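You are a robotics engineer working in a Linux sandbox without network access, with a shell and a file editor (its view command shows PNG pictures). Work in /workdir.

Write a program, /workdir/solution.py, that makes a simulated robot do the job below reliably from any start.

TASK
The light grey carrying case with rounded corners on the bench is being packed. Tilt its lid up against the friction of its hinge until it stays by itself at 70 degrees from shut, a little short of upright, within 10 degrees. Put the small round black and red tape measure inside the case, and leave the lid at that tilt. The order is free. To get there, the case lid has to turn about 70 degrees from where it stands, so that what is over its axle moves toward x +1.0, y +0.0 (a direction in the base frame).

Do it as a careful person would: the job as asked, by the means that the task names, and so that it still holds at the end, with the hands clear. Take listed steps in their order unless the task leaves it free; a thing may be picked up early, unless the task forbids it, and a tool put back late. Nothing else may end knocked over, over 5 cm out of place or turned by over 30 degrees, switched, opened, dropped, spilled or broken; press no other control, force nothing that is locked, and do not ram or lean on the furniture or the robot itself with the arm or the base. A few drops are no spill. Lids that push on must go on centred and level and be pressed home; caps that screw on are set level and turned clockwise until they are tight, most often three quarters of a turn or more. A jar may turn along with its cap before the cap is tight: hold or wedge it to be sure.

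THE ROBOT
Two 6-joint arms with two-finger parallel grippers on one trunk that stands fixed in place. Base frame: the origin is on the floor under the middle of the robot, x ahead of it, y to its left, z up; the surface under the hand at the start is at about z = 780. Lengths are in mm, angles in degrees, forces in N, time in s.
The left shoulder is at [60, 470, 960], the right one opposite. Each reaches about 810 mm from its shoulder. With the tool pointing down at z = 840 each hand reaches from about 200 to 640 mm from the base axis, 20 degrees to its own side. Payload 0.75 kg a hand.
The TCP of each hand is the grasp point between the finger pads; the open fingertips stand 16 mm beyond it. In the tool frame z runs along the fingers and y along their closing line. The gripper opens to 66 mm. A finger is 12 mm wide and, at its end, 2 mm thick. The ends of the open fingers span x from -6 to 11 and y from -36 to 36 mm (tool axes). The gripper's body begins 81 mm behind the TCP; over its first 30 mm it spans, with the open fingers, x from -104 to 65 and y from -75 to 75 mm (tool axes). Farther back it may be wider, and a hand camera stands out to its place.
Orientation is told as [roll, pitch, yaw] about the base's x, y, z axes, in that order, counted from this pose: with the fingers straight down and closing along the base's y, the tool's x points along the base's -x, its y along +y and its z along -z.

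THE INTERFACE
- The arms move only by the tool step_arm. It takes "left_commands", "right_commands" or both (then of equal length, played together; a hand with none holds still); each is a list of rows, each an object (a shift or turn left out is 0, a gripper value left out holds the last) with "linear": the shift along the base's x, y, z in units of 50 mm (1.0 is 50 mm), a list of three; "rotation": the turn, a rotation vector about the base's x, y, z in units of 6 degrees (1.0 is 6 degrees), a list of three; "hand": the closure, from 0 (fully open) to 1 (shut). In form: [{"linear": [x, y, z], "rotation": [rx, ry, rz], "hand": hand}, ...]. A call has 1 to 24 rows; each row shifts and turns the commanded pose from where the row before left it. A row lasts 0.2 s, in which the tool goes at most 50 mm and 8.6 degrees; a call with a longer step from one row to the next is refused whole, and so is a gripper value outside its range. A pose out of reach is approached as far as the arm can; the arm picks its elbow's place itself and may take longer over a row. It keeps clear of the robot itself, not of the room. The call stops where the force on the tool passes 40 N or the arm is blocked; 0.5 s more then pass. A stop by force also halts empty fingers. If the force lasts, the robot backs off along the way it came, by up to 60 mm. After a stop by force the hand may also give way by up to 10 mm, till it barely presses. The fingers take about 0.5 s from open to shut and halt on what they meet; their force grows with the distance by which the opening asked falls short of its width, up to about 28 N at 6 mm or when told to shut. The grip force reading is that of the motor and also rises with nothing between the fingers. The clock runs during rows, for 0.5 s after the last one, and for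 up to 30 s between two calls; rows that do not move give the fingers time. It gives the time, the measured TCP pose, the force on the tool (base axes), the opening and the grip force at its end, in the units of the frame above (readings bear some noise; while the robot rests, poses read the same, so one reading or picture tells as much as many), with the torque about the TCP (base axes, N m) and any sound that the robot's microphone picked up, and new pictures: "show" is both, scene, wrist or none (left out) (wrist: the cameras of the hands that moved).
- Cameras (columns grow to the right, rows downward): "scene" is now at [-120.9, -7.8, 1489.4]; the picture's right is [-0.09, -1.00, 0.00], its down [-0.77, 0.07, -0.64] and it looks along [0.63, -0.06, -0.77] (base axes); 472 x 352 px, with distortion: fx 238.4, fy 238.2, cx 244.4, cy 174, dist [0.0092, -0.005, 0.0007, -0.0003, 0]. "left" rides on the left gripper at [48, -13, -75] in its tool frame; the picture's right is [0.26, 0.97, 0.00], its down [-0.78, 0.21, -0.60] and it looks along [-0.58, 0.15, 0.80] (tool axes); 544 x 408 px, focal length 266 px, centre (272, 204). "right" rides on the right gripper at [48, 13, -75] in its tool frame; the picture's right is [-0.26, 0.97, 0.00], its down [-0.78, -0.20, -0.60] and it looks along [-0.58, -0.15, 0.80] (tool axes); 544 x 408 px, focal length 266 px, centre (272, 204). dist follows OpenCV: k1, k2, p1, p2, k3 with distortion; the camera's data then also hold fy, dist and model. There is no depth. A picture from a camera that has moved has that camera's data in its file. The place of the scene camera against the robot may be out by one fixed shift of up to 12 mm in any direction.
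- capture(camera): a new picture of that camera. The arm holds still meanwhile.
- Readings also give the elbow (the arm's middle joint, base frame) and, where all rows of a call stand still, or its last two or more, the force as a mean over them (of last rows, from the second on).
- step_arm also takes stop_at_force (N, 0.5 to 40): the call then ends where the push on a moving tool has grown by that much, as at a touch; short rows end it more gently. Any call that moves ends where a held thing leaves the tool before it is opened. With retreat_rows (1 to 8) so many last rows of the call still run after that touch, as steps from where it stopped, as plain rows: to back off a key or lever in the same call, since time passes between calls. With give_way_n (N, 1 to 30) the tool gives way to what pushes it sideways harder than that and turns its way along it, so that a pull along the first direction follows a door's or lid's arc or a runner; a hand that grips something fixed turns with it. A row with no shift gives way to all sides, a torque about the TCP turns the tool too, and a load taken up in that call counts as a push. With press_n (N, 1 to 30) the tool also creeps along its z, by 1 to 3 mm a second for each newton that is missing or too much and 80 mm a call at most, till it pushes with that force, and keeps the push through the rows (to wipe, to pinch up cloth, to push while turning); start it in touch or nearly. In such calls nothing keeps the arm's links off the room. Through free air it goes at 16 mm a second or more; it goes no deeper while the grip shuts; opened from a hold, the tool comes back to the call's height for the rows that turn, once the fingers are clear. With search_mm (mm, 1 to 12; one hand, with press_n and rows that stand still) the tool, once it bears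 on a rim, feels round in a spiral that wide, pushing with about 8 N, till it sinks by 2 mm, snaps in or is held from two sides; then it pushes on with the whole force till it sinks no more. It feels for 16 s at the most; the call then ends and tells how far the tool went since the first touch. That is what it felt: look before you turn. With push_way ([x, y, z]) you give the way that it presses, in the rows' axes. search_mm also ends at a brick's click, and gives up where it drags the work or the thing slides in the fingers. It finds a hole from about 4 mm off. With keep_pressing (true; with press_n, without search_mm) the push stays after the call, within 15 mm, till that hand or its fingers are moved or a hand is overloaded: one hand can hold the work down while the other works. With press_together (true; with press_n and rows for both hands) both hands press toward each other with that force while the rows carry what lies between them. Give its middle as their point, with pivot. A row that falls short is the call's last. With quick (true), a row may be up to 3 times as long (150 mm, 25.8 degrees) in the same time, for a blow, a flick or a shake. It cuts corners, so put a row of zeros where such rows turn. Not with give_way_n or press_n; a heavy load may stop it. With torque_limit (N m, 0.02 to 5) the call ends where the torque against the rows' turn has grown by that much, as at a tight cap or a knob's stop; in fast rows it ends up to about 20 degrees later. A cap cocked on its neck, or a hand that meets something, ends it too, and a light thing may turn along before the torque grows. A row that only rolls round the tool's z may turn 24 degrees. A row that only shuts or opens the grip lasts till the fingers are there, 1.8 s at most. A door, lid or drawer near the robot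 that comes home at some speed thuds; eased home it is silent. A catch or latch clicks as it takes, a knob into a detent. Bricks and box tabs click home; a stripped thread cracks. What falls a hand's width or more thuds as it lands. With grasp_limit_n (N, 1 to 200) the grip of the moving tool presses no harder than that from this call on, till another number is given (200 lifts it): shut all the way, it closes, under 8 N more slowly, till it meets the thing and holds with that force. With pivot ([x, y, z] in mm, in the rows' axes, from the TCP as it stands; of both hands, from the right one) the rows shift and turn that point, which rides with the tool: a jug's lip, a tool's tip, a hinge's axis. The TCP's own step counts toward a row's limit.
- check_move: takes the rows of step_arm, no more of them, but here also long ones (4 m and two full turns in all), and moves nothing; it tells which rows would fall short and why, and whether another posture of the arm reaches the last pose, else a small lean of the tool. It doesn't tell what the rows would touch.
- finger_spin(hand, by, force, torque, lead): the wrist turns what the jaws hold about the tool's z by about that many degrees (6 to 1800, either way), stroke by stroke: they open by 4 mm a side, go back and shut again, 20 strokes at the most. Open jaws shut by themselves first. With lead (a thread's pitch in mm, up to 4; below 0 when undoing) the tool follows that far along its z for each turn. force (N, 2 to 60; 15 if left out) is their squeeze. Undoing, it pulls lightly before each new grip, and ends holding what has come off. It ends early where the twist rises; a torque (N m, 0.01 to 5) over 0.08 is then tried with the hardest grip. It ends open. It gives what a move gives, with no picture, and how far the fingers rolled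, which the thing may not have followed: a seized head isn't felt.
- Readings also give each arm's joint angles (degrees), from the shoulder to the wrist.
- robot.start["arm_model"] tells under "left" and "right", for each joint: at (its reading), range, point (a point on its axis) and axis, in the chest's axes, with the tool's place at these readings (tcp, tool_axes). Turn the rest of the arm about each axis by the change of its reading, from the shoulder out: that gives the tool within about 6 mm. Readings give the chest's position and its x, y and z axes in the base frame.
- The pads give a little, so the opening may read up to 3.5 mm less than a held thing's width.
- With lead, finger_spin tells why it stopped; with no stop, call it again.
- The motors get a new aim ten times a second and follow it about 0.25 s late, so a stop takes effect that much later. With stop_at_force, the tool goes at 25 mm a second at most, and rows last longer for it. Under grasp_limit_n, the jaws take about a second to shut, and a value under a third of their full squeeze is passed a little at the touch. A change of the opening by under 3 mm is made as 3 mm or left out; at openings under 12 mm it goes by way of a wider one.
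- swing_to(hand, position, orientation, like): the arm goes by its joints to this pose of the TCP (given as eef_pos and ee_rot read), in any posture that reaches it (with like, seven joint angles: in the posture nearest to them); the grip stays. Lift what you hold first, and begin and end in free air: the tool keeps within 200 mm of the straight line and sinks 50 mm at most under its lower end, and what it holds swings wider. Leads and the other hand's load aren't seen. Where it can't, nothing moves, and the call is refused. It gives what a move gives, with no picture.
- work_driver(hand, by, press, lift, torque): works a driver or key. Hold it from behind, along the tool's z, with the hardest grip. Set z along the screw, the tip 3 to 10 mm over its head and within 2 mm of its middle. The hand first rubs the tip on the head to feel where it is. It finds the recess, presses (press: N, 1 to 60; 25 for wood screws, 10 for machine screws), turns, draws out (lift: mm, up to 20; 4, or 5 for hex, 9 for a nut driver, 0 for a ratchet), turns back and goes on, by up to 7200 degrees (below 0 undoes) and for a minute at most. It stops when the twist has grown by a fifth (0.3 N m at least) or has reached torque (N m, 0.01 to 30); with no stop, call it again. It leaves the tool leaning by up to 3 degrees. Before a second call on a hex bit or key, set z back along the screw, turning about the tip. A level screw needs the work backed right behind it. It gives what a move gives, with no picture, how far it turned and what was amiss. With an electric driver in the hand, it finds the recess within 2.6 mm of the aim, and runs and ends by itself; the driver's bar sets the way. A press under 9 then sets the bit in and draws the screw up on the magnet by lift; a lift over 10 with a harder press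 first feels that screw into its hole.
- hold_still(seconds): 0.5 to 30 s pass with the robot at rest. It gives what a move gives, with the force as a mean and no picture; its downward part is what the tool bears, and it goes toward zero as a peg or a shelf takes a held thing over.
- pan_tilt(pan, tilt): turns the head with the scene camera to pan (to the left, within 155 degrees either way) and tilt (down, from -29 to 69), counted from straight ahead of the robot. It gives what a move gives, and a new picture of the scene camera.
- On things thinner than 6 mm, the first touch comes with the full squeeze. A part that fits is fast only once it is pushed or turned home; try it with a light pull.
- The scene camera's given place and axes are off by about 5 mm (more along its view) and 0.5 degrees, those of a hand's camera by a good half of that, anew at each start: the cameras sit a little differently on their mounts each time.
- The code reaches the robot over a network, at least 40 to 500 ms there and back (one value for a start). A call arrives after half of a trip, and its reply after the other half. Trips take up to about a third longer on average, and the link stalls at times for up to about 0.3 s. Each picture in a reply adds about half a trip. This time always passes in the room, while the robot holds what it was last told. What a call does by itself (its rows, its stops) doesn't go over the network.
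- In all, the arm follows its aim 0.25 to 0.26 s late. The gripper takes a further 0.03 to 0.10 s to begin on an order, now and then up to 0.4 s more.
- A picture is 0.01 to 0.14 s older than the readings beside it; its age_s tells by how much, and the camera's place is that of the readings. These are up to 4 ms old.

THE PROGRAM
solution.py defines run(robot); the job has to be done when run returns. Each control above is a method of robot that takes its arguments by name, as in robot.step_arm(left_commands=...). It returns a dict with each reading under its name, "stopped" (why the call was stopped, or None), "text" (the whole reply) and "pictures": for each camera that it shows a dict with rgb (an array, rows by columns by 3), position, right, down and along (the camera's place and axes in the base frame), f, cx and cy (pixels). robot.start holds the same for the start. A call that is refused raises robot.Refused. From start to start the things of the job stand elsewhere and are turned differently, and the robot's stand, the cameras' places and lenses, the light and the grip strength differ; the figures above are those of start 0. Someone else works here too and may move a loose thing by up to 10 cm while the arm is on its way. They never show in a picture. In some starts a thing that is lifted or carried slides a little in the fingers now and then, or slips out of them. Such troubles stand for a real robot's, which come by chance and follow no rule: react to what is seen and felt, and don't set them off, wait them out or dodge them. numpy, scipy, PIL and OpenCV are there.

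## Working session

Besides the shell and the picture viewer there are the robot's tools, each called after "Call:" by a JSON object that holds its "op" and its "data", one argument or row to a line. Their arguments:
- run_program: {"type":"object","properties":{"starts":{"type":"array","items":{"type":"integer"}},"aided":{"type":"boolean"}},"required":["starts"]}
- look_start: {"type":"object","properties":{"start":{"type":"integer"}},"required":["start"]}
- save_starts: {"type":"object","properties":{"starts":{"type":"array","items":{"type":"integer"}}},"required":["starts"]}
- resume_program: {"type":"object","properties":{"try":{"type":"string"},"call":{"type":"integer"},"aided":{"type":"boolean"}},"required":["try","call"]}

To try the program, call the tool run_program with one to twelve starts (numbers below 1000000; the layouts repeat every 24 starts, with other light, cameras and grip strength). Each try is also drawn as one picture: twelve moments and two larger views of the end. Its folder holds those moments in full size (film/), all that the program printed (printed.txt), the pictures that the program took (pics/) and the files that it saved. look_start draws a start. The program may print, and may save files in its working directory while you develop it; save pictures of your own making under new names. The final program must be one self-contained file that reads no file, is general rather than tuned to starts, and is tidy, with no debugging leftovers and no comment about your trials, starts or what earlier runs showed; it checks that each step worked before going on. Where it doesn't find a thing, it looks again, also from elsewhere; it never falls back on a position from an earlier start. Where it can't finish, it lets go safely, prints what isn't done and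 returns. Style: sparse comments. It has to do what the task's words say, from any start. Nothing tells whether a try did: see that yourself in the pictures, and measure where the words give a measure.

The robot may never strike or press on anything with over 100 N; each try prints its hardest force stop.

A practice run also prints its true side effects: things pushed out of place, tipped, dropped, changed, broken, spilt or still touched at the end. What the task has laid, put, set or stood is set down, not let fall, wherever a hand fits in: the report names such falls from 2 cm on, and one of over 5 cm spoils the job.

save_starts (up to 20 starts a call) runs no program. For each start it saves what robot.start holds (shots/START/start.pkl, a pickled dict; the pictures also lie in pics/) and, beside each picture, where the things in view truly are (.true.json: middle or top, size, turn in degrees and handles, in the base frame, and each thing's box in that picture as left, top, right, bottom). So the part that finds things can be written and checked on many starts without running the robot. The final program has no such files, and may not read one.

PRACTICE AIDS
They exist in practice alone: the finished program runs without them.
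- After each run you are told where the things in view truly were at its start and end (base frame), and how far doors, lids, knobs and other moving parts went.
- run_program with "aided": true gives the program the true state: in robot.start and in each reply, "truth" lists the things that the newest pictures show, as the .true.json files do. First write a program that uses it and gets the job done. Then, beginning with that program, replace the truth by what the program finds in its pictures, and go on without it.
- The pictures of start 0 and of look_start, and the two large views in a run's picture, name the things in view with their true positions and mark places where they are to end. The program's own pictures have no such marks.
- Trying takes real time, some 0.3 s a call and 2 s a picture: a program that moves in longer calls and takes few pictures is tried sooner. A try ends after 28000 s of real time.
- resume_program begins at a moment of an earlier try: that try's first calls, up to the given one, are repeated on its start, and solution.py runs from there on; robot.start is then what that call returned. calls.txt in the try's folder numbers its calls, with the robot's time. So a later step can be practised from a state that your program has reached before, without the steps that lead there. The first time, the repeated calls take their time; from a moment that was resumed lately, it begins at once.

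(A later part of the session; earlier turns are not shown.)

```bash
cd /workdir; ls; ls src dev runs; cat build.sh; wc -l src/*.py; cat src/a_core.py
```

```text
__pycache__
build.sh
dev
pics
runs
shots
solution.py
src
start0
dev:
R.pkl
V.pkl
base.py
cam.py
case.pkl
crop.py
e1.py
e2.py
e3.py
e4.py
e5.py
e6.py
e7.py
fing.pkl
kin.py
logwrap.py
m0.png
m1.png
mont.py
new.py
off.py
src_v1
summ.py
t1.py
t10.py
t11.py
t12.py
t13.py
t14.py
t15.py
t16.py
t17.py
t18.py
t19.py
t2.py
t20.py
t21.py
t22.py
t23.py
t24.py
t25.py
t26.py
t27.py
t28.py
t3.py
t4.py
t5.py
t6.py
t7.py
t8.py
t9.py
v.png
v2.png
xs.pkl

runs:
003_start0
004_start0
005_start0
006_start0
007_start0
008_start0
009_start0
010_start0
011_start0
011_start1
012_start10
012_start11
012_start12
012_start13
012_start2
012_start3
012_start4
012_start5
012_start6
012_start7
012_start8
012_start9

src:
a_core.py
b_case.py
b_tape.py
c_arm.py
d_plan.py
e_job.py
#!/bin/sh
cd /workdir; cat src/[a-y]_*.py "$@" dev/logwrap.py > solution.py; python3 -m py_compile solution.py
  329 src/a_core.py
  154 src/b_case.py
   70 src/b_tape.py
  169 src/c_arm.py
   62 src/d_plan.py
  272 src/e_job.py
 1056 total
"""Tilts the case lid up to 70 degrees and puts the tape measure into the case."""
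import cv2
import numpy as np
from scipy.spatial import cKDTree
from scipy.spatial.transform import Rotation

BENCH = 780.0


class Trouble(Exception):
    """A step that could not be done."""


# ---------------------------------------------------------------- poses (4 x 4, mm and degrees)

def pose(at=(0, 0, 0), turn=(0, 0, 0)):
    T = np.eye(4)
    T[:3, :3] = Rotation.from_rotvec(turn, degrees=True).as_matrix()
    T[:3, 3] = at
    return T


def tool_pose(at, rpy):
    T = pose(at)
    T[:3, :3] = Rotation.from_euler("xyz", rpy, degrees=True).as_matrix() @ np.diag([-1.0, 1, -1])
    return T


def shifted(T, by):
    return pose(by) @ T


def apply(T, X):
    return np.asarray(X, float) @ T[:3, :3].T + T[:3, 3]


def turn_between(A, B):
    return Rotation.from_matrix(B[:3, :3] @ A[:3, :3].T).as_rotvec(degrees=True)


def blend(A, B, t):
    T = pose(turn=t * turn_between(A, B)) @ A
    T[:3, 3] = (1 - t) * A[:3, 3] + t * B[:3, 3]
    return T


def yaw_of(T):
    return np.degrees(np.arctan2(T[1, 0], T[0, 0]))


def wrap(angle, period=360.0):
    return (angle + period / 2) % period - period / 2


def unit(v):
    return v / np.maximum(np.linalg.norm(v, axis=-1, keepdims=True), 1e-9)


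inv = np.linalg.inv
norm = np.linalg.norm


# ---------------------------------------------------------------- pictures and edge fitting

class View:
    """A picture with its camera; `frame` is the camera's pose."""

    def __init__(self, pic, frame=None):
        self.rgb = np.asarray(pic["rgb"])
        self.f = np.array([pic["f"], pic.get("fy", pic["f"])])
        self.centre = np.array([pic["cx"], pic["cy"]]) - 0.5
        self.dist = np.asarray(pic.get("dist", np.zeros(5)), float)
        if frame is None:
            frame = pose(pic["position"])
            axes = np.array([pic["right"], pic["down"], pic["along"]], float).T
            frame[:3, :3] = Rotation.from_matrix(axes).as_matrix()
        self.frame = frame
        self.log = cv2.GaussianBlur(np.log(self.rgb.astype(np.float32) + 10), (0, 0), 0.7)
        self.blind = np.zeros(self.rgb.shape[:2], np.uint8)
        self.maps = {}

    @property
    def eye(self):
        return self.frame[:3, 3]

    def project(self, X):
        c = (np.asarray(X, float) - self.eye) @ self.frame[:3, :3]
        depth = np.maximum(c[..., 2], 1.0)
        x, y = c[..., 0] / depth, c[..., 1] / depth
        k1, k2, p1, p2, k3 = self.dist
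        r = np.minimum(x * x + y * y, 3.0)
        x, y = x * k + 2 * p1 * x * y + p2 * (r + 2 * x * x), y * k + p1 * (r + 2 * y * y) + 2 * p2 * x * y
        return np.stack([x, y], -1) * self.f + self.centre + 1e4 * (c[..., 2:] < 1)

    def frames(self, uv, margin=3):
        h, w = self.blind.shape
        return (uv[..., 0] >= margin) & (uv[..., 0] < w - margin) & (uv[..., 1] >= margin) & (uv[..., 1] < h - margin)

    def pixels(self, uv):
        h, w = self.blind.shape
        return np.clip(uv[..., 1] + 0.5, 0, h - 1).astype(int), np.clip(uv[..., 0] + 0.5, 0, w - 1).astype(int)

    def sees(self, uv):
        return self.frames(uv) & (self.blind[self.pixels(uv)] == 0)

    def sample(self, uv):
        count = uv.size // 2
        grid = np.resize(uv.astype(np.float32), (count // 1024 + 1, 1024, 2))
        values = cv2.remap(self.log, grid, None, cv2.INTER_LINEAR, borderMode=cv2.BORDER_REPLICATE)
        return values.reshape(-1, 3)[:count].reshape(uv.shape[:-1] + (3,))

    def contrast(self, uv, normal, kind, gap=0.8):
        """Strength of an edge of the given kind (see Edges) at these pixels."""
        before, after = self.sample(uv - gap * normal), self.sample(uv + gap * normal)
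        step = after - before
        grey = step.mean(-1)
        colour = norm(step - grey[..., None], axis=-1)
        strength = np.where(kind == ANY, np.abs(grey), np.maximum(grey * kind, 0)) + 0.5 * colour
        if (kind == LINE).any():
            sides = np.minimum(self.sample(uv - 2 * gap * normal), self.sample(uv + 2 * gap * normal))
            strength = np.where(kind == LINE, np.maximum((sides - self.sample(uv)).mean(-1), 0), strength)
        return strength

    def near_edge(self, reach):
        """How clear an edge lies within reach of each pixel (0 to 255), for 16 ways of its normal and 8 taken either way."""
        if not self.maps:
            gx, gy = (cv2.Sobel(self.log, -1, dx, 1 - dx, scale=0.2) for dx in (1, 0))
            maps = np.zeros((3, 8) + self.blind.shape, np.float32)
            for k, angle in enumerate(np.radians(22.5 * np.arange(8), dtype=np.float32)):
                across, along = np.cos(angle) * gx + np.sin(angle) * gy, np.cos(angle) * gy - np.sin(angle) * gx
                grey = across.mean(-1)
                either = np.abs(grey) + 0.3 * norm(across - grey[..., None], axis=-1)
                maps[:, k] = np.maximum(np.array([grey, -grey, either]) - 1.5 * np.abs(along.mean(-1)) - 0.02, 0)
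            self.maps[0] = (255 * maps / (maps + 0.05) * (self.blind == 0)).astype(np.uint8).reshape(24, *self.blind.shape)
        if reach not in self.maps:
            spot = np.ones((2 * reach - 1,) * 2, np.uint8)
            self.maps[reach] = np.array([cv2.blur(cv2.dilate(m, spot), (2 * reach + 1,) * 2) for m in self.maps[0]])
        return self.maps[reach]


# Kinds of edge: either way, brighter or darker on the outer side, a thin dark line.
ANY, BRIGHTER, DARKER, LINE = 0, 1, -1, 2


class Edges:
    """Points on a thing's edges with their tangents, outer sides and kinds."""

    def __init__(self, parts):
        """parts: (points, tangents, outward, kind) each."""
        self.points, self.tangents, self.outward = (
            np.concatenate([np.broadcast_to(p[k], np.shape(p[0])) for p in parts]).astype(float) for k in range(3))
        self.kind = np.concatenate([np.full(len(p[0]), p[3]) for p in parts])
        self.part = np.concatenate([np.full(len(p[0]), i) for i, p in enumerate(parts)])

    def seen_in(self, view, place):
        uv = view.project(place(self.points))
        along = unit(view.project(place(self.points + 0.2 * self.tangents)) - uv)
        normal = along[:, ::-1] * [1, -1]
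        out = view.project(place(self.points + 0.2 * self.outward)) - uv
        return uv, np.where((normal * out).sum(-1, keepdims=True) < 0, -normal, normal)


def segment(a, b, n, outward, kind):
    a, b = np.array(a, float), np.array(b, float)
    return np.linspace(a, b, n), unit(b - a), np.array(outward, float), kind


class Fit:
    def __init__(self, x, edges, seen, matched, uv):
        self.x, self.part, self.seen, self.matched, self.uv = x, edges.part, seen, matched, uv

    def share(self, *parts):
        """Share of the visible points of these parts (all by default) that lie on an edge."""
        chosen = self.seen & (np.isin(self.part, parts) if parts else True)
        return self.matched[chosen].sum() / max(chosen.sum(), 4)


def fit_edges(view, edges_at, place_at, x, pull, reaches, floor=0.05):
    """Moves the parameters x till the edges lie on those in the picture.

    edges_at(x) gives the visible Edges, place_at(x) the function that takes them to the view's frame.
    The matrix `pull` draws x toward zero.
    """
    for reach in reaches:
        edges = edges_at(x)
        uv, normal = edges.seen_in(view, place_at(x))
        offsets = np.linspace(-reach, reach, 31)
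        probes = uv[:, None] + offsets[:, None] * normal[:, None]
        strength = view.contrast(probes, normal[:, None], edges.kind[:, None])
        peaks = np.zeros_like(strength)
        middle = strength[:, 1:-1]
        peaks[:, 1:-1] = middle * (middle >= strength[:, 2:]) * (middle >= strength[:, :-2]) * (middle > floor)
        best = (np.sqrt(peaks) * np.exp(-0.5 * (offsets / reach) ** 2) * view.sees(probes)).argmax(1)
        seen = view.sees(uv)
        found = seen & (best > 0)
        target = probes[np.arange(len(uv)), best]

        def misses(at):
            return ((view.project(place_at(at)(edges.points)) - target) * normal).sum(-1)

        J = np.stack([(misses(x + d) - misses(x)) / 0.01 for d in 0.01 * np.eye(len(x))], -1)
        for _ in range(4):
            miss = misses(x)
            weight = found / (1 + (miss / max(0.3 * reach, 0.5)) ** 2) ** 2
            H = J.T @ (weight[:, None] * J) + pull
            x = x - np.linalg.solve(H, J.T @ (weight * miss) + pull @ x)
    return Fit(x, edges, seen, found & (np.abs(misses(x)) < 0.9), view.project(place_at(x)(edges.points)))


def grid_of(*axes):
    return np.stack(np.meshgrid(*axes, indexing="ij"), -1).reshape(-1, len(axes))


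def edge_scores(view, edges, T, shifts, gap):
    """How well the edges match the picture at the pose T moved by each of the shifts."""
    normal = edges.seen_in(view, lambda X: apply(T, X))[1]
    uv = view.project(apply(T, edges.points) + shifts[:, None])
    return (np.sqrt(np.minimum(view.contrast(uv, normal, edges.kind, gap), 0.6)) * view.sees(uv)).mean(1)


def best_apart(points, scores, apart, count):
    """Indices of the best scores whose points lie apart from each other."""
    scores, chosen = np.array(scores, float), []
    while len(chosen) < count and np.isfinite(scores).any():
        chosen.append(scores.argmax())
        scores[norm(points - points[chosen[-1]], axis=1) < apart] = -np.inf
    return chosen


def search(view, edges, T, anchor, prior):
    """Shifts and turns (about the anchor) of the pose T that lay the edges on the picture's, best first."""
    uv, normal = edges.seen_in(view, lambda X: apply(T, X))
    chosen = np.flatnonzero(view.frames(uv, -25))
    if len(chosen) < 6:
        return np.zeros((1, 6))
    chosen = chosen[::len(chosen) // 180 + 1]
    kind, way = edges.kind[chosen], np.rint(np.degrees(np.arctan2(*normal[chosen].T[::-1])) / 22.5).astype(int)
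    layer = np.where(np.abs(kind) == 1, (way + 8 * (kind == DARKER)) % 16, 16 + way % 8)
    middle = apply(T, anchor)
    arms = apply(T, edges.points[chosen]) - middle

    def places(x):
        turns = Rotation.from_rotvec(x[:, 3:], degrees=True).as_matrix()
        return view.project(arms @ turns.transpose(0, 2, 1) + (middle + x[:, :3])[:, None])

    J = ((places(0.01 * np.eye(6)) - places(np.zeros((1, 6)))) / 0.01 * normal[chosen]).sum(-1) / np.sqrt(len(chosen))
    rng = np.random.default_rng(0)
    count = int(np.clip(30 * np.sqrt(np.linalg.det(np.eye(6) + prior @ J @ J.T / 4)), 600, 24000))
    x = rng.normal(size=(count, 1, 6)) @ np.linalg.cholesky(prior).T
    for reach, keep in ((5, count // 120), (4, count // 200), (3, count // 400), (2, count // 800), (2, 0), (1, 0), (1, 0)):
        uv = places(x.reshape(-1, 6))
        score = np.where(view.sees(uv), view.near_edge(reach)[(layer, *view.pixels(uv))], 75).mean(1).reshape(x.shape[:2])
        score -= 0.5 * (x @ inv(prior) * x).sum(-1)
        best = x[np.arange(len(x)), score.argmax(1)][np.argsort(-score.max(1))[:keep + 12]]
        jitter = np.linalg.cholesky(inv(J @ J.T * 12 / reach ** 2 + 6 * inv(prior)))
        x = best[:, None] + rng.normal(size=(len(best), 36, 6)) @ jitter.T
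        x[:, 0] = best
    return best[best_apart(best @ J, -np.arange(len(best)), 2.0, 3)]


def refine(view, edges_from, guess, anchor, shift, aim=0.0, turn=0.0, trust=1.0):
    """A thing's pose near the guess, and the fit. edges_from(eye) gives its Edges.

    shift and turn tell how far off the thing may be, aim how far the camera may be turned from its reading.
    """
    def frame(x):
        middle = apply(guess, anchor)
        return pose(middle + x[:3], x[3:]) @ pose(-middle) @ guess

    def edges_at(x):
        return edges_from(apply(inv(frame(x)), view.eye))

    def place_at(x):
        T = frame(x)
        return lambda X: apply(T, X)

    swing = aim * np.c_[np.radians(np.cross(np.eye(3), apply(guess, anchor) - view.eye)), np.eye(3)]
    prior = swing.T @ swing + np.diag(np.r_[shift * np.ones(3), turn * np.ones(3)] ** 2 + 1e-3)
    fits = [fit_edges(view, edges_at, place_at, x, trust * inv(prior), (4, 3, 2.5, 2, 1.5, 1.5))
            for x in search(view, edges_at(np.zeros(6)), guess, anchor, prior)]
    fit = max(fits, key=lambda f: f.matched.sum())
    return frame(fit.x), fit


# ---------------------------------------------------------------- the fingers, as the hand's camera sees them

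JAW = 33.0
TIP = np.array([3.3, 0.0, 16.0])


def finger_edges():
    """Edges of both open fingers, in the tool frame."""
    parts = []
    for side in (-1, 1):
        for a, b, n, outward, kind in (
                ((6.0, 0.0, 15.9), (0.0, 0.0, 15.8), 5, (0, 0, 1), BRIGHTER),
                ((-2.15, 0.16, 13.7), (-18.8, 4.6, -32.9), 20, (-1, 0, 0), BRIGHTER),
                ((8.7, 3.95, 12.5), (15.6, 17.89, -20.95), 16, (1, 1, 1), BRIGHTER),
                ((0.76, 2.25, -4.5), (-14.2, 6.14, -47.5), 12, (-1, 0, 0), ANY)):
            a, b = ((np.array(p) + [0, JAW, 0]) * [1, side, 1] for p in (a, b))
            parts.append(segment(a, b, n, np.array(outward) * [1, side, 1], kind))
    return Edges(parts)


def finger_mask(view, tool, width):
    """Pixels that the fingers hide or border on."""
    outline = np.array([[8, 0, 16], [-1.5, 0, 16], [8, 2.7, 16], [-1.5, 2.7, 16], [-26, 6.5, -53], [-26, 32, -53],
                        [21, 5.5, -41], [21, 27, -41], [24, 8, -58], [24, 33, -58], [-24, 8, -62]])
    mask = np.zeros(view.rgb.shape[:2], np.uint8)
    for side in (-1, 1):
        uv = view.project(apply(tool, (outline + [0, width / 2, 0]) * [1, side, 1]))
        cv2.fillConvexPoly(mask, cv2.convexHull(np.clip(uv, -4000, 4000).astype(np.int32)), 1)
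    return cv2.dilate(mask, np.ones((7, 7), np.uint8))


def calibrate_camera(pic, mount):
    """The camera's pose on the hand, found from the open fingers in its picture, or None."""
    view, edges = View(pic, mount), finger_edges()
    grid = np.arange(-9, 9.1, 1.2)
    shifts = np.stack(np.meshgrid(grid, grid, grid), -1).reshape(-1, 3)
    normal = edges.seen_in(view, lambda X: X)[1]
    uv = view.project(edges.points + shifts[:, None])
    start = shifts[np.sqrt(view.contrast(uv, normal, edges.kind, 2.0)).mean(1).argmax()]
    fit = fit_edges(view, lambda x: edges, lambda x: lambda X: apply(pose(x[:3], x[3:]), X), np.r_[start, 0, 0, 0],
                    np.diag([0.016] * 3 + [2] * 3), (5, 3, 2, 1.5))
    return inv(pose(fit.x[:3], fit.x[3:])) @ mount if fit.share() > 0.7 else None
```

```bash
cd /workdir; cat src/b_case.py src/b_tape.py
```

```text
# ---------------------------------------------------------------- the case (its origin is under its middle, x to the hinge)

CASE_HALF, RIM = np.array([110.3, 159.0]), 88.0
WALL, FLOOR = 8.3, 6.0
HINGE = np.array([112.5, 0, RIM + 0.7])


def rounded(half, radius, z):
    """A rounded rectangle at the height z."""
    t = np.radians(np.add.outer([0, 90, 180, 270], np.linspace(0, 90, 5))).ravel()
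    corners = np.repeat([[1, 1], [-1, 1], [-1, -1], [1, -1]], 5, 0) * (np.array(half) - radius)
    return np.c_[corners + radius * np.c_[np.cos(t), np.sin(t)], np.full(20, z)]


def shell(*levels):
    """The case's outline, set in by so much at each height."""
    return np.concatenate([rounded(CASE_HALF - inset, 32.5 - 0.6 * inset, z) for inset, z in levels])


def on_front(y, z, half, radius, *xs):
    return np.concatenate([rounded(half, radius, x)[:, [2, 0, 1]] + [0, y, z] for x in xs])


BODY, BODY_BAND = shell((4.8, 75.3), (14.6, 3.2)), shell((0, 75.3), (0, RIM))
LID, LID_BAND = shell((6, 98.4), (10.3, 120), (20.5, 123.9)), shell((0, RIM), (0, 98.4))
LIP = on_front(0, 94.7, (30.4, 2), 1.9, -110.3, -116.2)
LATCH = on_front(105.9, 67, (23.6, 18.5), 4.4, -103.7, -124.4)
BADGE = on_front(-30.2, 26.8, (25, 11.5), 0.1, -102.1)
STICKER = rounded((8.7, 14.3), 0.1, 123.9) + [-20.2, -30.5, 0]


def lid_frame(angle):
    return pose(HINGE) @ pose(turn=(0, angle, 0)) @ pose(-HINGE)


def case_edges(eye, angle=0.0):
    """The edges seen from `eye` with the lid at this angle."""
    turn, up = lid_frame(angle), np.array([0, 0, 1.0])
    ways = np.array([unit([0, 0, RIM] - eye), -up, turn[:3, 2]])
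    parts = []

    def flat(X, body):
        """The points as the eye sees them when it faces that body."""
        ahead = ways[(unit(body - eye) @ ways.T).min(0).argmax()]
        across = unit(np.cross(ahead, [0.01, 1, 0.02]))
        return (X - eye) @ np.c_[across, np.cross(ahead, across)] / np.maximum((X - eye) @ ahead, 1)[:, None]

    def hull(X):
        return X[cv2.convexHull(flat(X, X).astype(np.float32), returnPoints=False)[:, 0]]

    def add(corners, kind, hidden_by, up=None):
        """A closed line; with `up`, a line round the case of which only the near side shows."""
        sides = np.roll(corners, -1, 0) - corners
        ends = np.cumsum(norm(sides, axis=1))
        along = np.arange(0.01, ends[-1], 1.0)
        k = np.searchsorted(ends, along)
        tangents = unit(sides[k])
        points = corners[k] + sides[k] - (ends[k] - along)[:, None] * tangents
        swept = np.cumsum(norm(np.cross(tangents, unit(points - eye)), axis=1) / norm(points - eye, axis=1))
        k = np.searchsorted(swept, np.arange(0, swept[-1], min(0.016, swept[-1] / 20)))
        points, tangents = points[k], tangents[k]
        if up is None:
            outward, keep = unit(np.cross(tangents, points - eye)), np.ones(len(k), bool)
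            outward *= np.sign((outward * (points - corners.mean(0))).sum(1, keepdims=True))
        else:
            outward = np.tile(up, (len(k), 1))
            keep = (np.cross(tangents, up) * unit(eye - points)).sum(1) > 0.25
        for cover in hidden_by:
            rim = flat(hull(cover), cover)
            inward = unit(np.roll(rim, -1, 0) - rim)[:, ::-1] * [-1, 1]
            keep &= (((flat(points, cover)[:, None] - rim) * inward).sum(-1) < -0.0002).any(1)
        parts.append((points[keep], tangents[keep], outward[keep], kind))

    lid, lid_band = apply(turn, LID), apply(turn, LID_BAND)
    add(hull(LATCH), BRIGHTER, [] if eye[0] < -130 else [BODY_BAND, BODY])
    add(hull(BODY), ANY, [BODY_BAND, LATCH])
    add(hull(lid), ANY, [lid_band, BODY_BAND])
    add(hull(BODY_BAND), ANY, [BODY, LATCH] + ([lid, lid_band] if angle == 0 else []))
    add(hull(lid_band), ANY, [BODY_BAND, lid, LATCH])
    add(shell((0, 75.3)), BRIGHTER, [LATCH], up)
    if eye[0] < -150:
        add(hull(BADGE), BRIGHTER, [BODY_BAND])
    if angle == 0:
        add(shell((0, RIM)), LINE, [LATCH, LIP], up)
        add(shell((0, 98.4)), BRIGHTER, [LATCH, LIP], up)
        add(hull(LIP), ANY, [LATCH] if eye[0] < -130 else [LID_BAND])
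        if eye[2] > 170:
            add(hull(STICKER), DARKER, [])
    else:
        over = [lid_band] if apply(inv(turn), eye)[2] > RIM else []
        add(shell((WALL, RIM)), BRIGHTER, over)
        add(shell((0, RIM)), ANY, over, up)
        if over:
            add(apply(turn, shell((0, 98.4))), ANY, [], turn[:3, 2])
            add(apply(turn, shell((0, RIM))), BRIGHTER, [], turn[:3, 2])
        else:
            add(apply(turn, shell((WALL, RIM))), ANY, [])
            add(apply(turn, shell((0, RIM))), ANY, [])
    return Edges(parts)


def refine_case(view, guess, angle, shift, aim=0.0, turn=(0, 0, 1), trust=1.0):
    return refine(view, lambda eye: case_edges(eye, angle), guess, (0, 0, RIM), shift, aim, np.array(turn), trust)


def find_case(view, angle=0.0):
    """The case's pose anywhere on the bench ahead, and the fit."""
    places = grid_of(np.arange(380, 720, 7.0), np.arange(-380, 260, 7.0), [BENCH])
    middle = places.mean(0)
    guesses, scores = [], []
    for yaw in range(-30, 31, 6):
        T = pose(middle, (0, 0, yaw))
        score = edge_scores(view, case_edges(apply(inv(T), view.eye), angle), T, places - middle, 1.8)
        for k in best_apart(places, score, 30, 3):
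            guesses.append(pose(places[k], (0, 0, yaw)))
            scores.append(score[k])
    best = best_apart(np.array([T[:3, 3] for T in guesses]), scores, 10, 3)
    return max((refine_case(view, guesses[k], angle, 7, 0.5, (0, 0, 3)) for k in best), key=lambda found: found[1].matched.sum())


def lid_angle(view, case):
    """The lid's angle at which the edges match the picture best, and how well. Barely open, a lid falls shut."""
    eye, angles = apply(inv(case), view.eye), np.r_[0, np.arange(22.0, 108)]
    scores = [edge_scores(view, case_edges(eye, angle), case, np.zeros((1, 3)), 1.0)[0] for angle in angles]
    return angles[np.argmax(scores)], max(scores)


def outside_by(X):
    """How far these points lie outside the case's outline, seen from above."""
    over = np.abs(X[..., :2]) - CASE_HALF + 32.5
    return norm(np.maximum(over, 0), axis=-1) + np.minimum(over.max(-1), 0) - 32.5


def contents(views):
    """Places on the floor where something stands. views: (view, the case's pose in it) each."""
    cells = grid_of(np.arange(-90, 91, 3.0), np.arange(-138, 139, 3.0), [0.0])
    cells = cells[outside_by(cells) < -22]
    column = cells[:, None] + np.array([[0, 0, FLOOR + z] for z in (3, 10, 17)])
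    free, doubted = np.zeros((2, len(cells)), bool)
    for view, case in views:
        eye = apply(inv(case), view.eye)
        size = int(45 * view.f[0] / norm(eye)) | 1
        grey = view.log.mean(-1)
        dark = cv2.morphologyEx(grey, cv2.MORPH_BLACKHAT, cv2.getStructuringElement(cv2.MORPH_ELLIPSE, (size, size))) > 0.4
        dark = cv2.morphologyEx(dark.astype(np.uint8), cv2.MORPH_CLOSE, np.ones((size // 2 | 1,) * 2, np.uint8))
        uv = view.project(apply(case, column))
        at_rim = column + (eye - column) * ((RIM - column[..., 2:]) / (eye[2] - column[..., 2:]))
        seen = view.sees(uv) & (outside_by(at_rim) < -WALL - 2)
        hit = dark[view.pixels(uv)] > 0
        free |= (seen & ~hit).any(1)
        doubted |= (seen & hit).any(1)
    return cells[doubted & ~free], cells[~doubted & ~free]


# ---------------------------------------------------------------- the tape measure

TAPE_HALF, TAPE_WALL, TAPE_TOP, TAPE_RED = 34.5, 25.6, 30.8, 14.8
CLIP, CLIP_TURN = np.array([20.0, 7.0, 32.4]), 20.0


def tape_ring(half, z, n=64):
    """Points, tangents and outward normals of the rounded square outline."""
    def at(t):
        c, s = np.cos(t), np.sin(t)
        r = half * (np.abs(c) ** 2.57 + np.abs(s) ** 2.57) ** (-1 / 2.57)
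        return np.stack([r * c, r * s, np.full(n, z)], -1)
    t = np.linspace(0, 2 * np.pi, n, endpoint=False)
    tangent = unit(at(t + 0.01) - at(t - 0.01))
    return at(t), tangent, np.cross(tangent, [0, 0, 1])


def tape_edges(eye):
    """Edges seen from `eye` (the tape measure's frame): outline, chamfer's inner edge and the clip."""
    wall, tangent, out = tape_ring(TAPE_HALF, TAPE_WALL)
    top = tape_ring(TAPE_HALF - 4.5, TAPE_TOP)[0]
    sight = unit(eye - wall)
    chamfer = (sight * unit(5 * out + [0, 0, 4.3])).sum(-1)
    side = (sight * out).sum(-1)
    groups = [(wall, (chamfer > 0.1) & (side < -0.02), BRIGHTER), (top, chamfer < 0, BRIGHTER),
              (wall, side > 0.25, ANY), (top, chamfer > 0.25, ANY)]
    parts = [(ring[m], tangent[m], out[m], kind) for ring, m, kind in groups]
    turn = pose(turn=(0, 0, CLIP_TURN))
    for s in (-1, 1):
        for a, b, n, outward in (((-0.85, s, 1), (0.85, s, 1), 12, (0, s, 0)), ((s, -0.6, 1), (s, 0.6, 1), 5, (s, 0, 0))):
            parts.append(segment(apply(turn, CLIP * a), apply(turn, CLIP * b), n, apply(turn, outward), DARKER))
    return Edges(parts)


def refine_tape(view, guess, shift, aim=1.0, turn=(1, 1, 6)):
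    return refine(view, tape_edges, guess, (0, 0, TAPE_TOP), shift, aim, np.array(turn))


def redness(view, tape):
    """Share of the near wall's lower half that is redder than the top."""
    wall, _, out = tape_ring(TAPE_HALF, 0.5 * TAPE_RED)
    near = (unit(apply(inv(tape), view.eye) - wall) * out).sum(1) > 0.15
    low, top = (view.project(apply(tape, X)) for X in (wall[near], tape_ring(26, TAPE_TOP)[0]))
    red = view.sample(low[view.sees(low)]) @ [1, -0.5, -0.5] - np.median(view.sample(top) @ [1, -0.5, -0.5])
    return (red > 0.2).sum() / max(len(red), 6)


def find_tape(view, middle, radius):
    """The tape measure's pose within `radius` of a point of the surface under it, or None."""
    side = np.arange(-radius - 45, radius + 46, 3.0)
    cells = (grid_of(side, side, [0]) + middle).reshape(len(side), len(side), 3)
    uv = view.project(cells + [0, 0, TAPE_TOP - 2])
    green = np.where(view.sees(uv), view.sample(uv)[..., 1], np.nan)
    score = np.zeros_like(green)
    for angle in np.radians(np.arange(0, 360, 15)):
        inner, outer = (np.roll(green, np.rint([r * np.cos(angle), r * np.sin(angle)]).astype(int), (0, 1)) for r in (9, 14))
        score += np.nan_to_num(np.clip(outer - inner, -0.3, 0.35) + 0.25 * np.clip(green - inner, 0, 0.8)) / 24
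    cells, score = cells[15:-15, 15:-15].reshape(-1, 3), score[15:-15, 15:-15].ravel()
    nudges = grid_of(np.arange(-8, 9, 2.0), np.arange(-8, 9, 2.0), [0])
    found = []
    for k in best_apart(cells, np.where(score > 0.08, score, -np.inf), 30, 6):
        turns = [pose(cells[k], (0, 0, yaw)) for yaw in range(0, 180, 6)]
        scores = np.array([edge_scores(view, tape_edges(apply(inv(T), view.eye)), T, nudges, 1.5) for T in turns])
        for n in best_apart(nudges, scores.max(0), 9, 3):
            tape, fit = refine_tape(view, shifted(turns[scores[:, n].argmax()], nudges[n]), 3, 0.5)
            if fit.seen.mean() > 0.6 and fit.share() > 0.55 and redness(view, tape) > 0.3:
                found.append((fit.share() + 0.3 * redness(view, tape), tape))
    return max(found, key=lambda f: f[0])[1] if found else None
```

```bash
cd /workdir; cat src/c_arm.py src/d_plan.py
```

```text
# ---------------------------------------------------------------- the arms

JOINTS = [0, 1, 3, 4, 5, 6]
PLAY = np.array([0.18, 1.0, 0.4, 0.15, 0.25, 0.15])  # how far friction lets each joint trail its command, degrees
WRIST = np.array([0, 0, -199.7])
EASY, LONGEST = 575.0, 594.0  # from the shoulder to the wrist


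class Arm:
    """One arm: its kinematics, its commanded pose and its camera."""

    def __init__(self, robot, side):
        self.robot, self.side, self.reply = robot, side, robot.start
        model = robot.start["arm_model"][side]
        chest = pose(robot.start["chest position"])
        chest[:3, :3] = np.array(robot.start["chest axes"]).T
        self.axes = unit(np.array(model["axis"])[JOINTS]) @ chest[:3, :3].T
        self.pivots = apply(chest, np.array(model["point"])[JOINTS])
        self.zero = np.array(model["at"])[JOINTS]
        self.limits = np.array(model["range"])[JOINTS]
        self.home = pose(model["tcp"])
        self.home[:3, :3] = Rotation.from_matrix(np.array(model["tool_axes"]).T).as_matrix()
        self.home = chest @ self.home
        self.skew, self.shift = np.zeros(6), np.zeros(3)
        self.command = self.read
        self.closure = 1 - self.width / (2 * JAW)
        self.slack = np.c_[np.zeros(6), PLAY]
        self.doubt = np.array([np.diag([0.5, 0.15]) ** 2] * 6)
        self.mount = inv(self.read) @ View(robot.start["pictures"][side]).frame

    @property
    def read(self):
        return tool_pose(self.reply[self.side + "_eef_pos"], self.reply[self.side + "_ee_rot"])

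    @property
    def pose(self):
        """The tool's pose with the wrist's known errors taken out."""
        return shifted(self.chain(self.solve(self.read)[0] + self.skew)[0], self.shift)

    @property
    def joints(self):
        return np.array(self.reply[self.side + "_joint angles"])[JOINTS]

    @property
    def width(self):
        return self.reply[self.side + "_width"]

    def chain(self, q):
        """The tool's pose and every joint's axis and pivot at the angles q."""
        T, axes, pivots = np.eye(4), [], []
        for axis, pivot, angle in zip(self.axes, self.pivots, q - self.zero):
            axes.append(T[:3, :3] @ axis)
            pivots.append(apply(T, pivot))
            turn = pose(turn=axis * angle)
            turn[:3, 3] = pivot - turn[:3, :3] @ pivot
            T = T @ turn
        return T @ self.home, np.array(axes), np.array(pivots)

    def solve(self, goal, q=None):
        """Joint angles near q for this pose, and how far (mm) they fall short of it."""
        q = self.joints if q is None else np.array(q, float)
        for _ in range(40):
            T, axes, pivots = self.chain(q)
            error = np.r_[goal[:3, 3] - T[:3, 3], 3 * turn_between(T, goal)]
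            if norm(error) < 0.02:
                break
            J = np.r_[np.radians(np.cross(axes, T[:3, 3] - pivots)).T, 3 * axes.T]
            step = np.linalg.solve(J.T @ J + 0.003 * np.eye(6), J.T @ error)
            q = np.clip(q + step * min(1, 20 / np.abs(step).max()), *self.limits.T)
        return q, norm(error)

    def joints_for(self, goal, q):
        q, short = self.solve(shifted(goal, -self.shift), q + self.skew)
        return q - self.skew, short

    def correct(self, turn):
        """Takes in that the hand is truly turned by this much more, as an error of the wrist's joints."""
        before, axes = self.pose, self.chain(self.joints + self.skew)[1][3:]
        self.skew[3:] += np.linalg.solve(axes @ axes.T + 0.01 * np.eye(3), axes @ turn)
        self.shift += before[:3, 3] - self.pose[:3, 3]
        return self.pose @ inv(before)

    def stretch(self, goal, shifts=0.0):
        """Distance from the shoulder to the wrist at this pose."""
        return norm(apply(goal, WRIST) + shifts - self.shift - self.pivots[1], axis=-1)

    def reaches(self, *goals):
        q = self.joints
        for goal in goals:
            q, short = self.joints_for(goal, q)
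            if short > 1 or self.stretch(goal) > LONGEST:
                return False
        return True

    def play(self, rows):
        for first in range(0, len(rows), 24):
            batch = rows[first:first + 24]
            self.reply = self.robot.step_arm(**{self.side + "_commands": batch})
            if self.reply["stopped"] or "out of reach" in self.reply["text"]:
                self.command = self.read
                raise Trouble(f"the {self.side} arm stopped: {self.reply['stopped'] or 'out of reach'}")
            for row in batch:
                at = self.command[:3, 3] + 50 * np.array(row["linear"])
                self.command = pose(turn=6 * np.array(row["rotation"])) @ self.command
                self.command[:3, 3] = at

    def row(self, shift=(0, 0, 0), turn=(0, 0, 0)):
        return {"linear": [float(v) / 50 for v in shift], "rotation": [float(v) / 6 for v in turn],
                "hand": float(np.clip(self.closure, 0, 1))}

    def follow(self, poses, speed):
        """Commands straight moves through the poses; speed in mm a row."""
        rows, last = [], self.command
        for goal in poses:
            shift, turn = goal[:3, 3] - last[:3, 3], turn_between(last, goal)
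            n = int(np.ceil(max(norm(shift) / speed, norm(turn) / min(7.0, speed), 1)))
            rows += [self.row(shift / n, turn / n)] * n
            last = goal
        self.play(rows + [self.row()])

    def aim(self, q, last):
        """The command that brings the joints from `last` to q against their friction."""
        sag, play = self.slack.T
        return self.chain(q - sag + play * np.clip((q - last) / 0.1, -1, 1))[0]

    def learn(self, before, way):
        """Updates each joint's sag and play from how far it trails after a free move."""
        q = self.solve(self.read)[0]
        trail = q - self.solve(self.command)[0]
        for j in range(6):
            self.doubt[j] += np.diag([0.003 + 0.0005 * norm(q - before) ** 2, 0.0003])
            if abs(way[j]) > 0.1 and (q[j] - before[j]) * np.sign(way[j]) > 0.1:
                h = np.array([1, -np.sign(way[j])])
                gain = self.doubt[j] @ h / (h @ self.doubt[j] @ h + 0.01)
                self.slack[j] += gain * np.clip(trail[j] - h @ self.slack[j], -1.5, 1.5)
                self.doubt[j] -= np.outer(gain, h @ self.doubt[j])

    def go(self, goal, speed=30.0, within=None, tries=4, free=True):
        """Moves straight to the goal, then corrects till the reading is `within` so many mm of it."""
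        for _ in range(tries if within else 1):
            start, before = self.pose, self.solve(self.read)[0]
            n = int(np.ceil(max(norm(goal[:3, 3] - start[:3, 3]) / speed, norm(turn_between(start, goal)) / 6, 1)))
            q, commands = before, []
            for k in range(1, n + 1):
                last, q = q, self.joints_for(blend(start, goal, k / n), q)[0]
                commands.append(self.aim(q, last))
            self.follow(commands, np.clip(1.5 * speed, 12.0, 45.0))
            if free:
                self.learn(before, q - last)
            if within and norm(self.pose[:3, 3] - goal[:3, 3]) < within:
                break

    def grip(self, closure):
        self.closure = closure
        self.play([self.row()] * 4)

    def calibrate(self, pic):
        mount = calibrate_camera(pic, self.mount)
        if mount is not None:
            self.mount = mount
        return mount is not None

    def look(self):
        view = View(self.robot.capture(camera=self.side)["pictures"][self.side], self.pose @ self.mount)
        view.blind = finger_mask(view, self.pose, self.width)
        return view



# ---------------------------------------------------------------- room for the hand in and round the case

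FINGER = np.concatenate([np.linspace((-1.5, 36, 16), (-26, 65, -53), 6), np.linspace((8, 36, 16), (24, 66, -58), 6)])
PALM = np.array([(-26, 75, -81), (26, 75, -81), (65, 30, -81), (-65, 25, -81), (-104, 25, -81), (-104, 25, -150)])
HAND = np.concatenate([FINGER, PALM, FINGER * [1, -1, 1], PALM * [1, -1, 1]])
TAPE = np.concatenate([tape_ring(TAPE_HALF - 1.5, 0, 16)[0], tape_ring(TAPE_HALF, TAPE_WALL, 16)[0]])
CONTENTS_TOP = FLOOR + 36
BACK_OUT = 9.0


def gap(beside, above):
    return np.hypot(np.maximum(beside, 0), np.maximum(above, 0)) + np.minimum(np.maximum(beside, above), 0)


def room(X, angle):
    """Distance of these points (the case's frame) from the walls and the lid."""
    out, in_lid = outside_by(X), apply(inv(lid_frame(angle)), X)
    thickness = np.interp(X[..., 2], [FLOOR, RIM], [20, WALL + 1])
    return np.minimum(gap(np.maximum(out, -thickness - out), X[..., 2] - RIM),
                      gap(outside_by(in_lid), np.abs(in_lid[..., 2] - 106) - 18))


def hover_over(down, share=1.0):
    """The tool's pose (the case's frame) this share of the way from `down` to clear over the rim."""
    return shifted(down, share * np.array([-8, 0, RIM + 16])) @ pose(TIP, (0, -7 * share, 0)) @ pose(-TIP)


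def set_on(spot, tool, held):
    """The tool's pose, turned like `tool`, that rests the held tape measure on this spot."""
    tape = apply(tool @ held, TAPE)
    return shifted(tool, spot - np.r_[tape.mean(0)[:2], tape[:, 2].min()])


def backed_out(tool, by=BACK_OUT):
    return shifted(tool, by * unit(tool[:3, 0] * [1, 1, 0]))


def best_place(arm, case, angle, taken, held):
    """The spot on the floor and the tool's pose (the case's frame) with the most room to set the tape measure down."""
    spots = grid_of(np.arange(-54, 55, 3.0), np.arange(-102, 103, 3.0), [FLOOR])
    things = cKDTree(np.r_[taken[:, :2], [[999, 999]]])
    spots = spots[things.query(spots[:, :2])[0] > TAPE_HALF + 4]
    best, best_score = None, -np.inf
    for roll, pitch, yaw in grid_of((-6, -3, 0, 3), np.arange(-20, 1, 4), np.arange(-60, 21, 10)):
        tool = set_on(np.zeros(3), tool_pose((0, 0, 0), (roll, pitch, yaw)), held)
        stretch = np.maximum(*(arm.stretch(case @ T, spots @ case[:3, :3].T) for T in (tool, hover_over(tool))))
        near = stretch < LONGEST
        if not near.any():
            continue
        X = spots[near, None] + np.r_[apply(tool @ held, TAPE), apply(tool, HAND), apply(backed_out(tool), HAND)]
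        low = X[0, :, 2] < CONTENTS_TOP + 10
        clear = np.minimum(room(X, angle).min(1), gap(things.query(X[:, low, :2])[0], X[:, low, 2] - CONTENTS_TOP).min(1))
        tilt = np.degrees(np.arccos(min(abs((tool @ held)[2, 2]), 1)))
        score = np.minimum(clear, 12 + 0.3 * (clear - 12)) - 0.2 * np.maximum(stretch[near] - EASY, 0) - 0.15 * tilt
        k = score.argmax()
        if clear[k] > 2 and score[k] > best_score:
            best, best_score = (spots[near][k], shifted(tool, spots[near][k])), score[k]
    if best is None:
        raise Trouble("no free place in the case is within reach")
    return best
```

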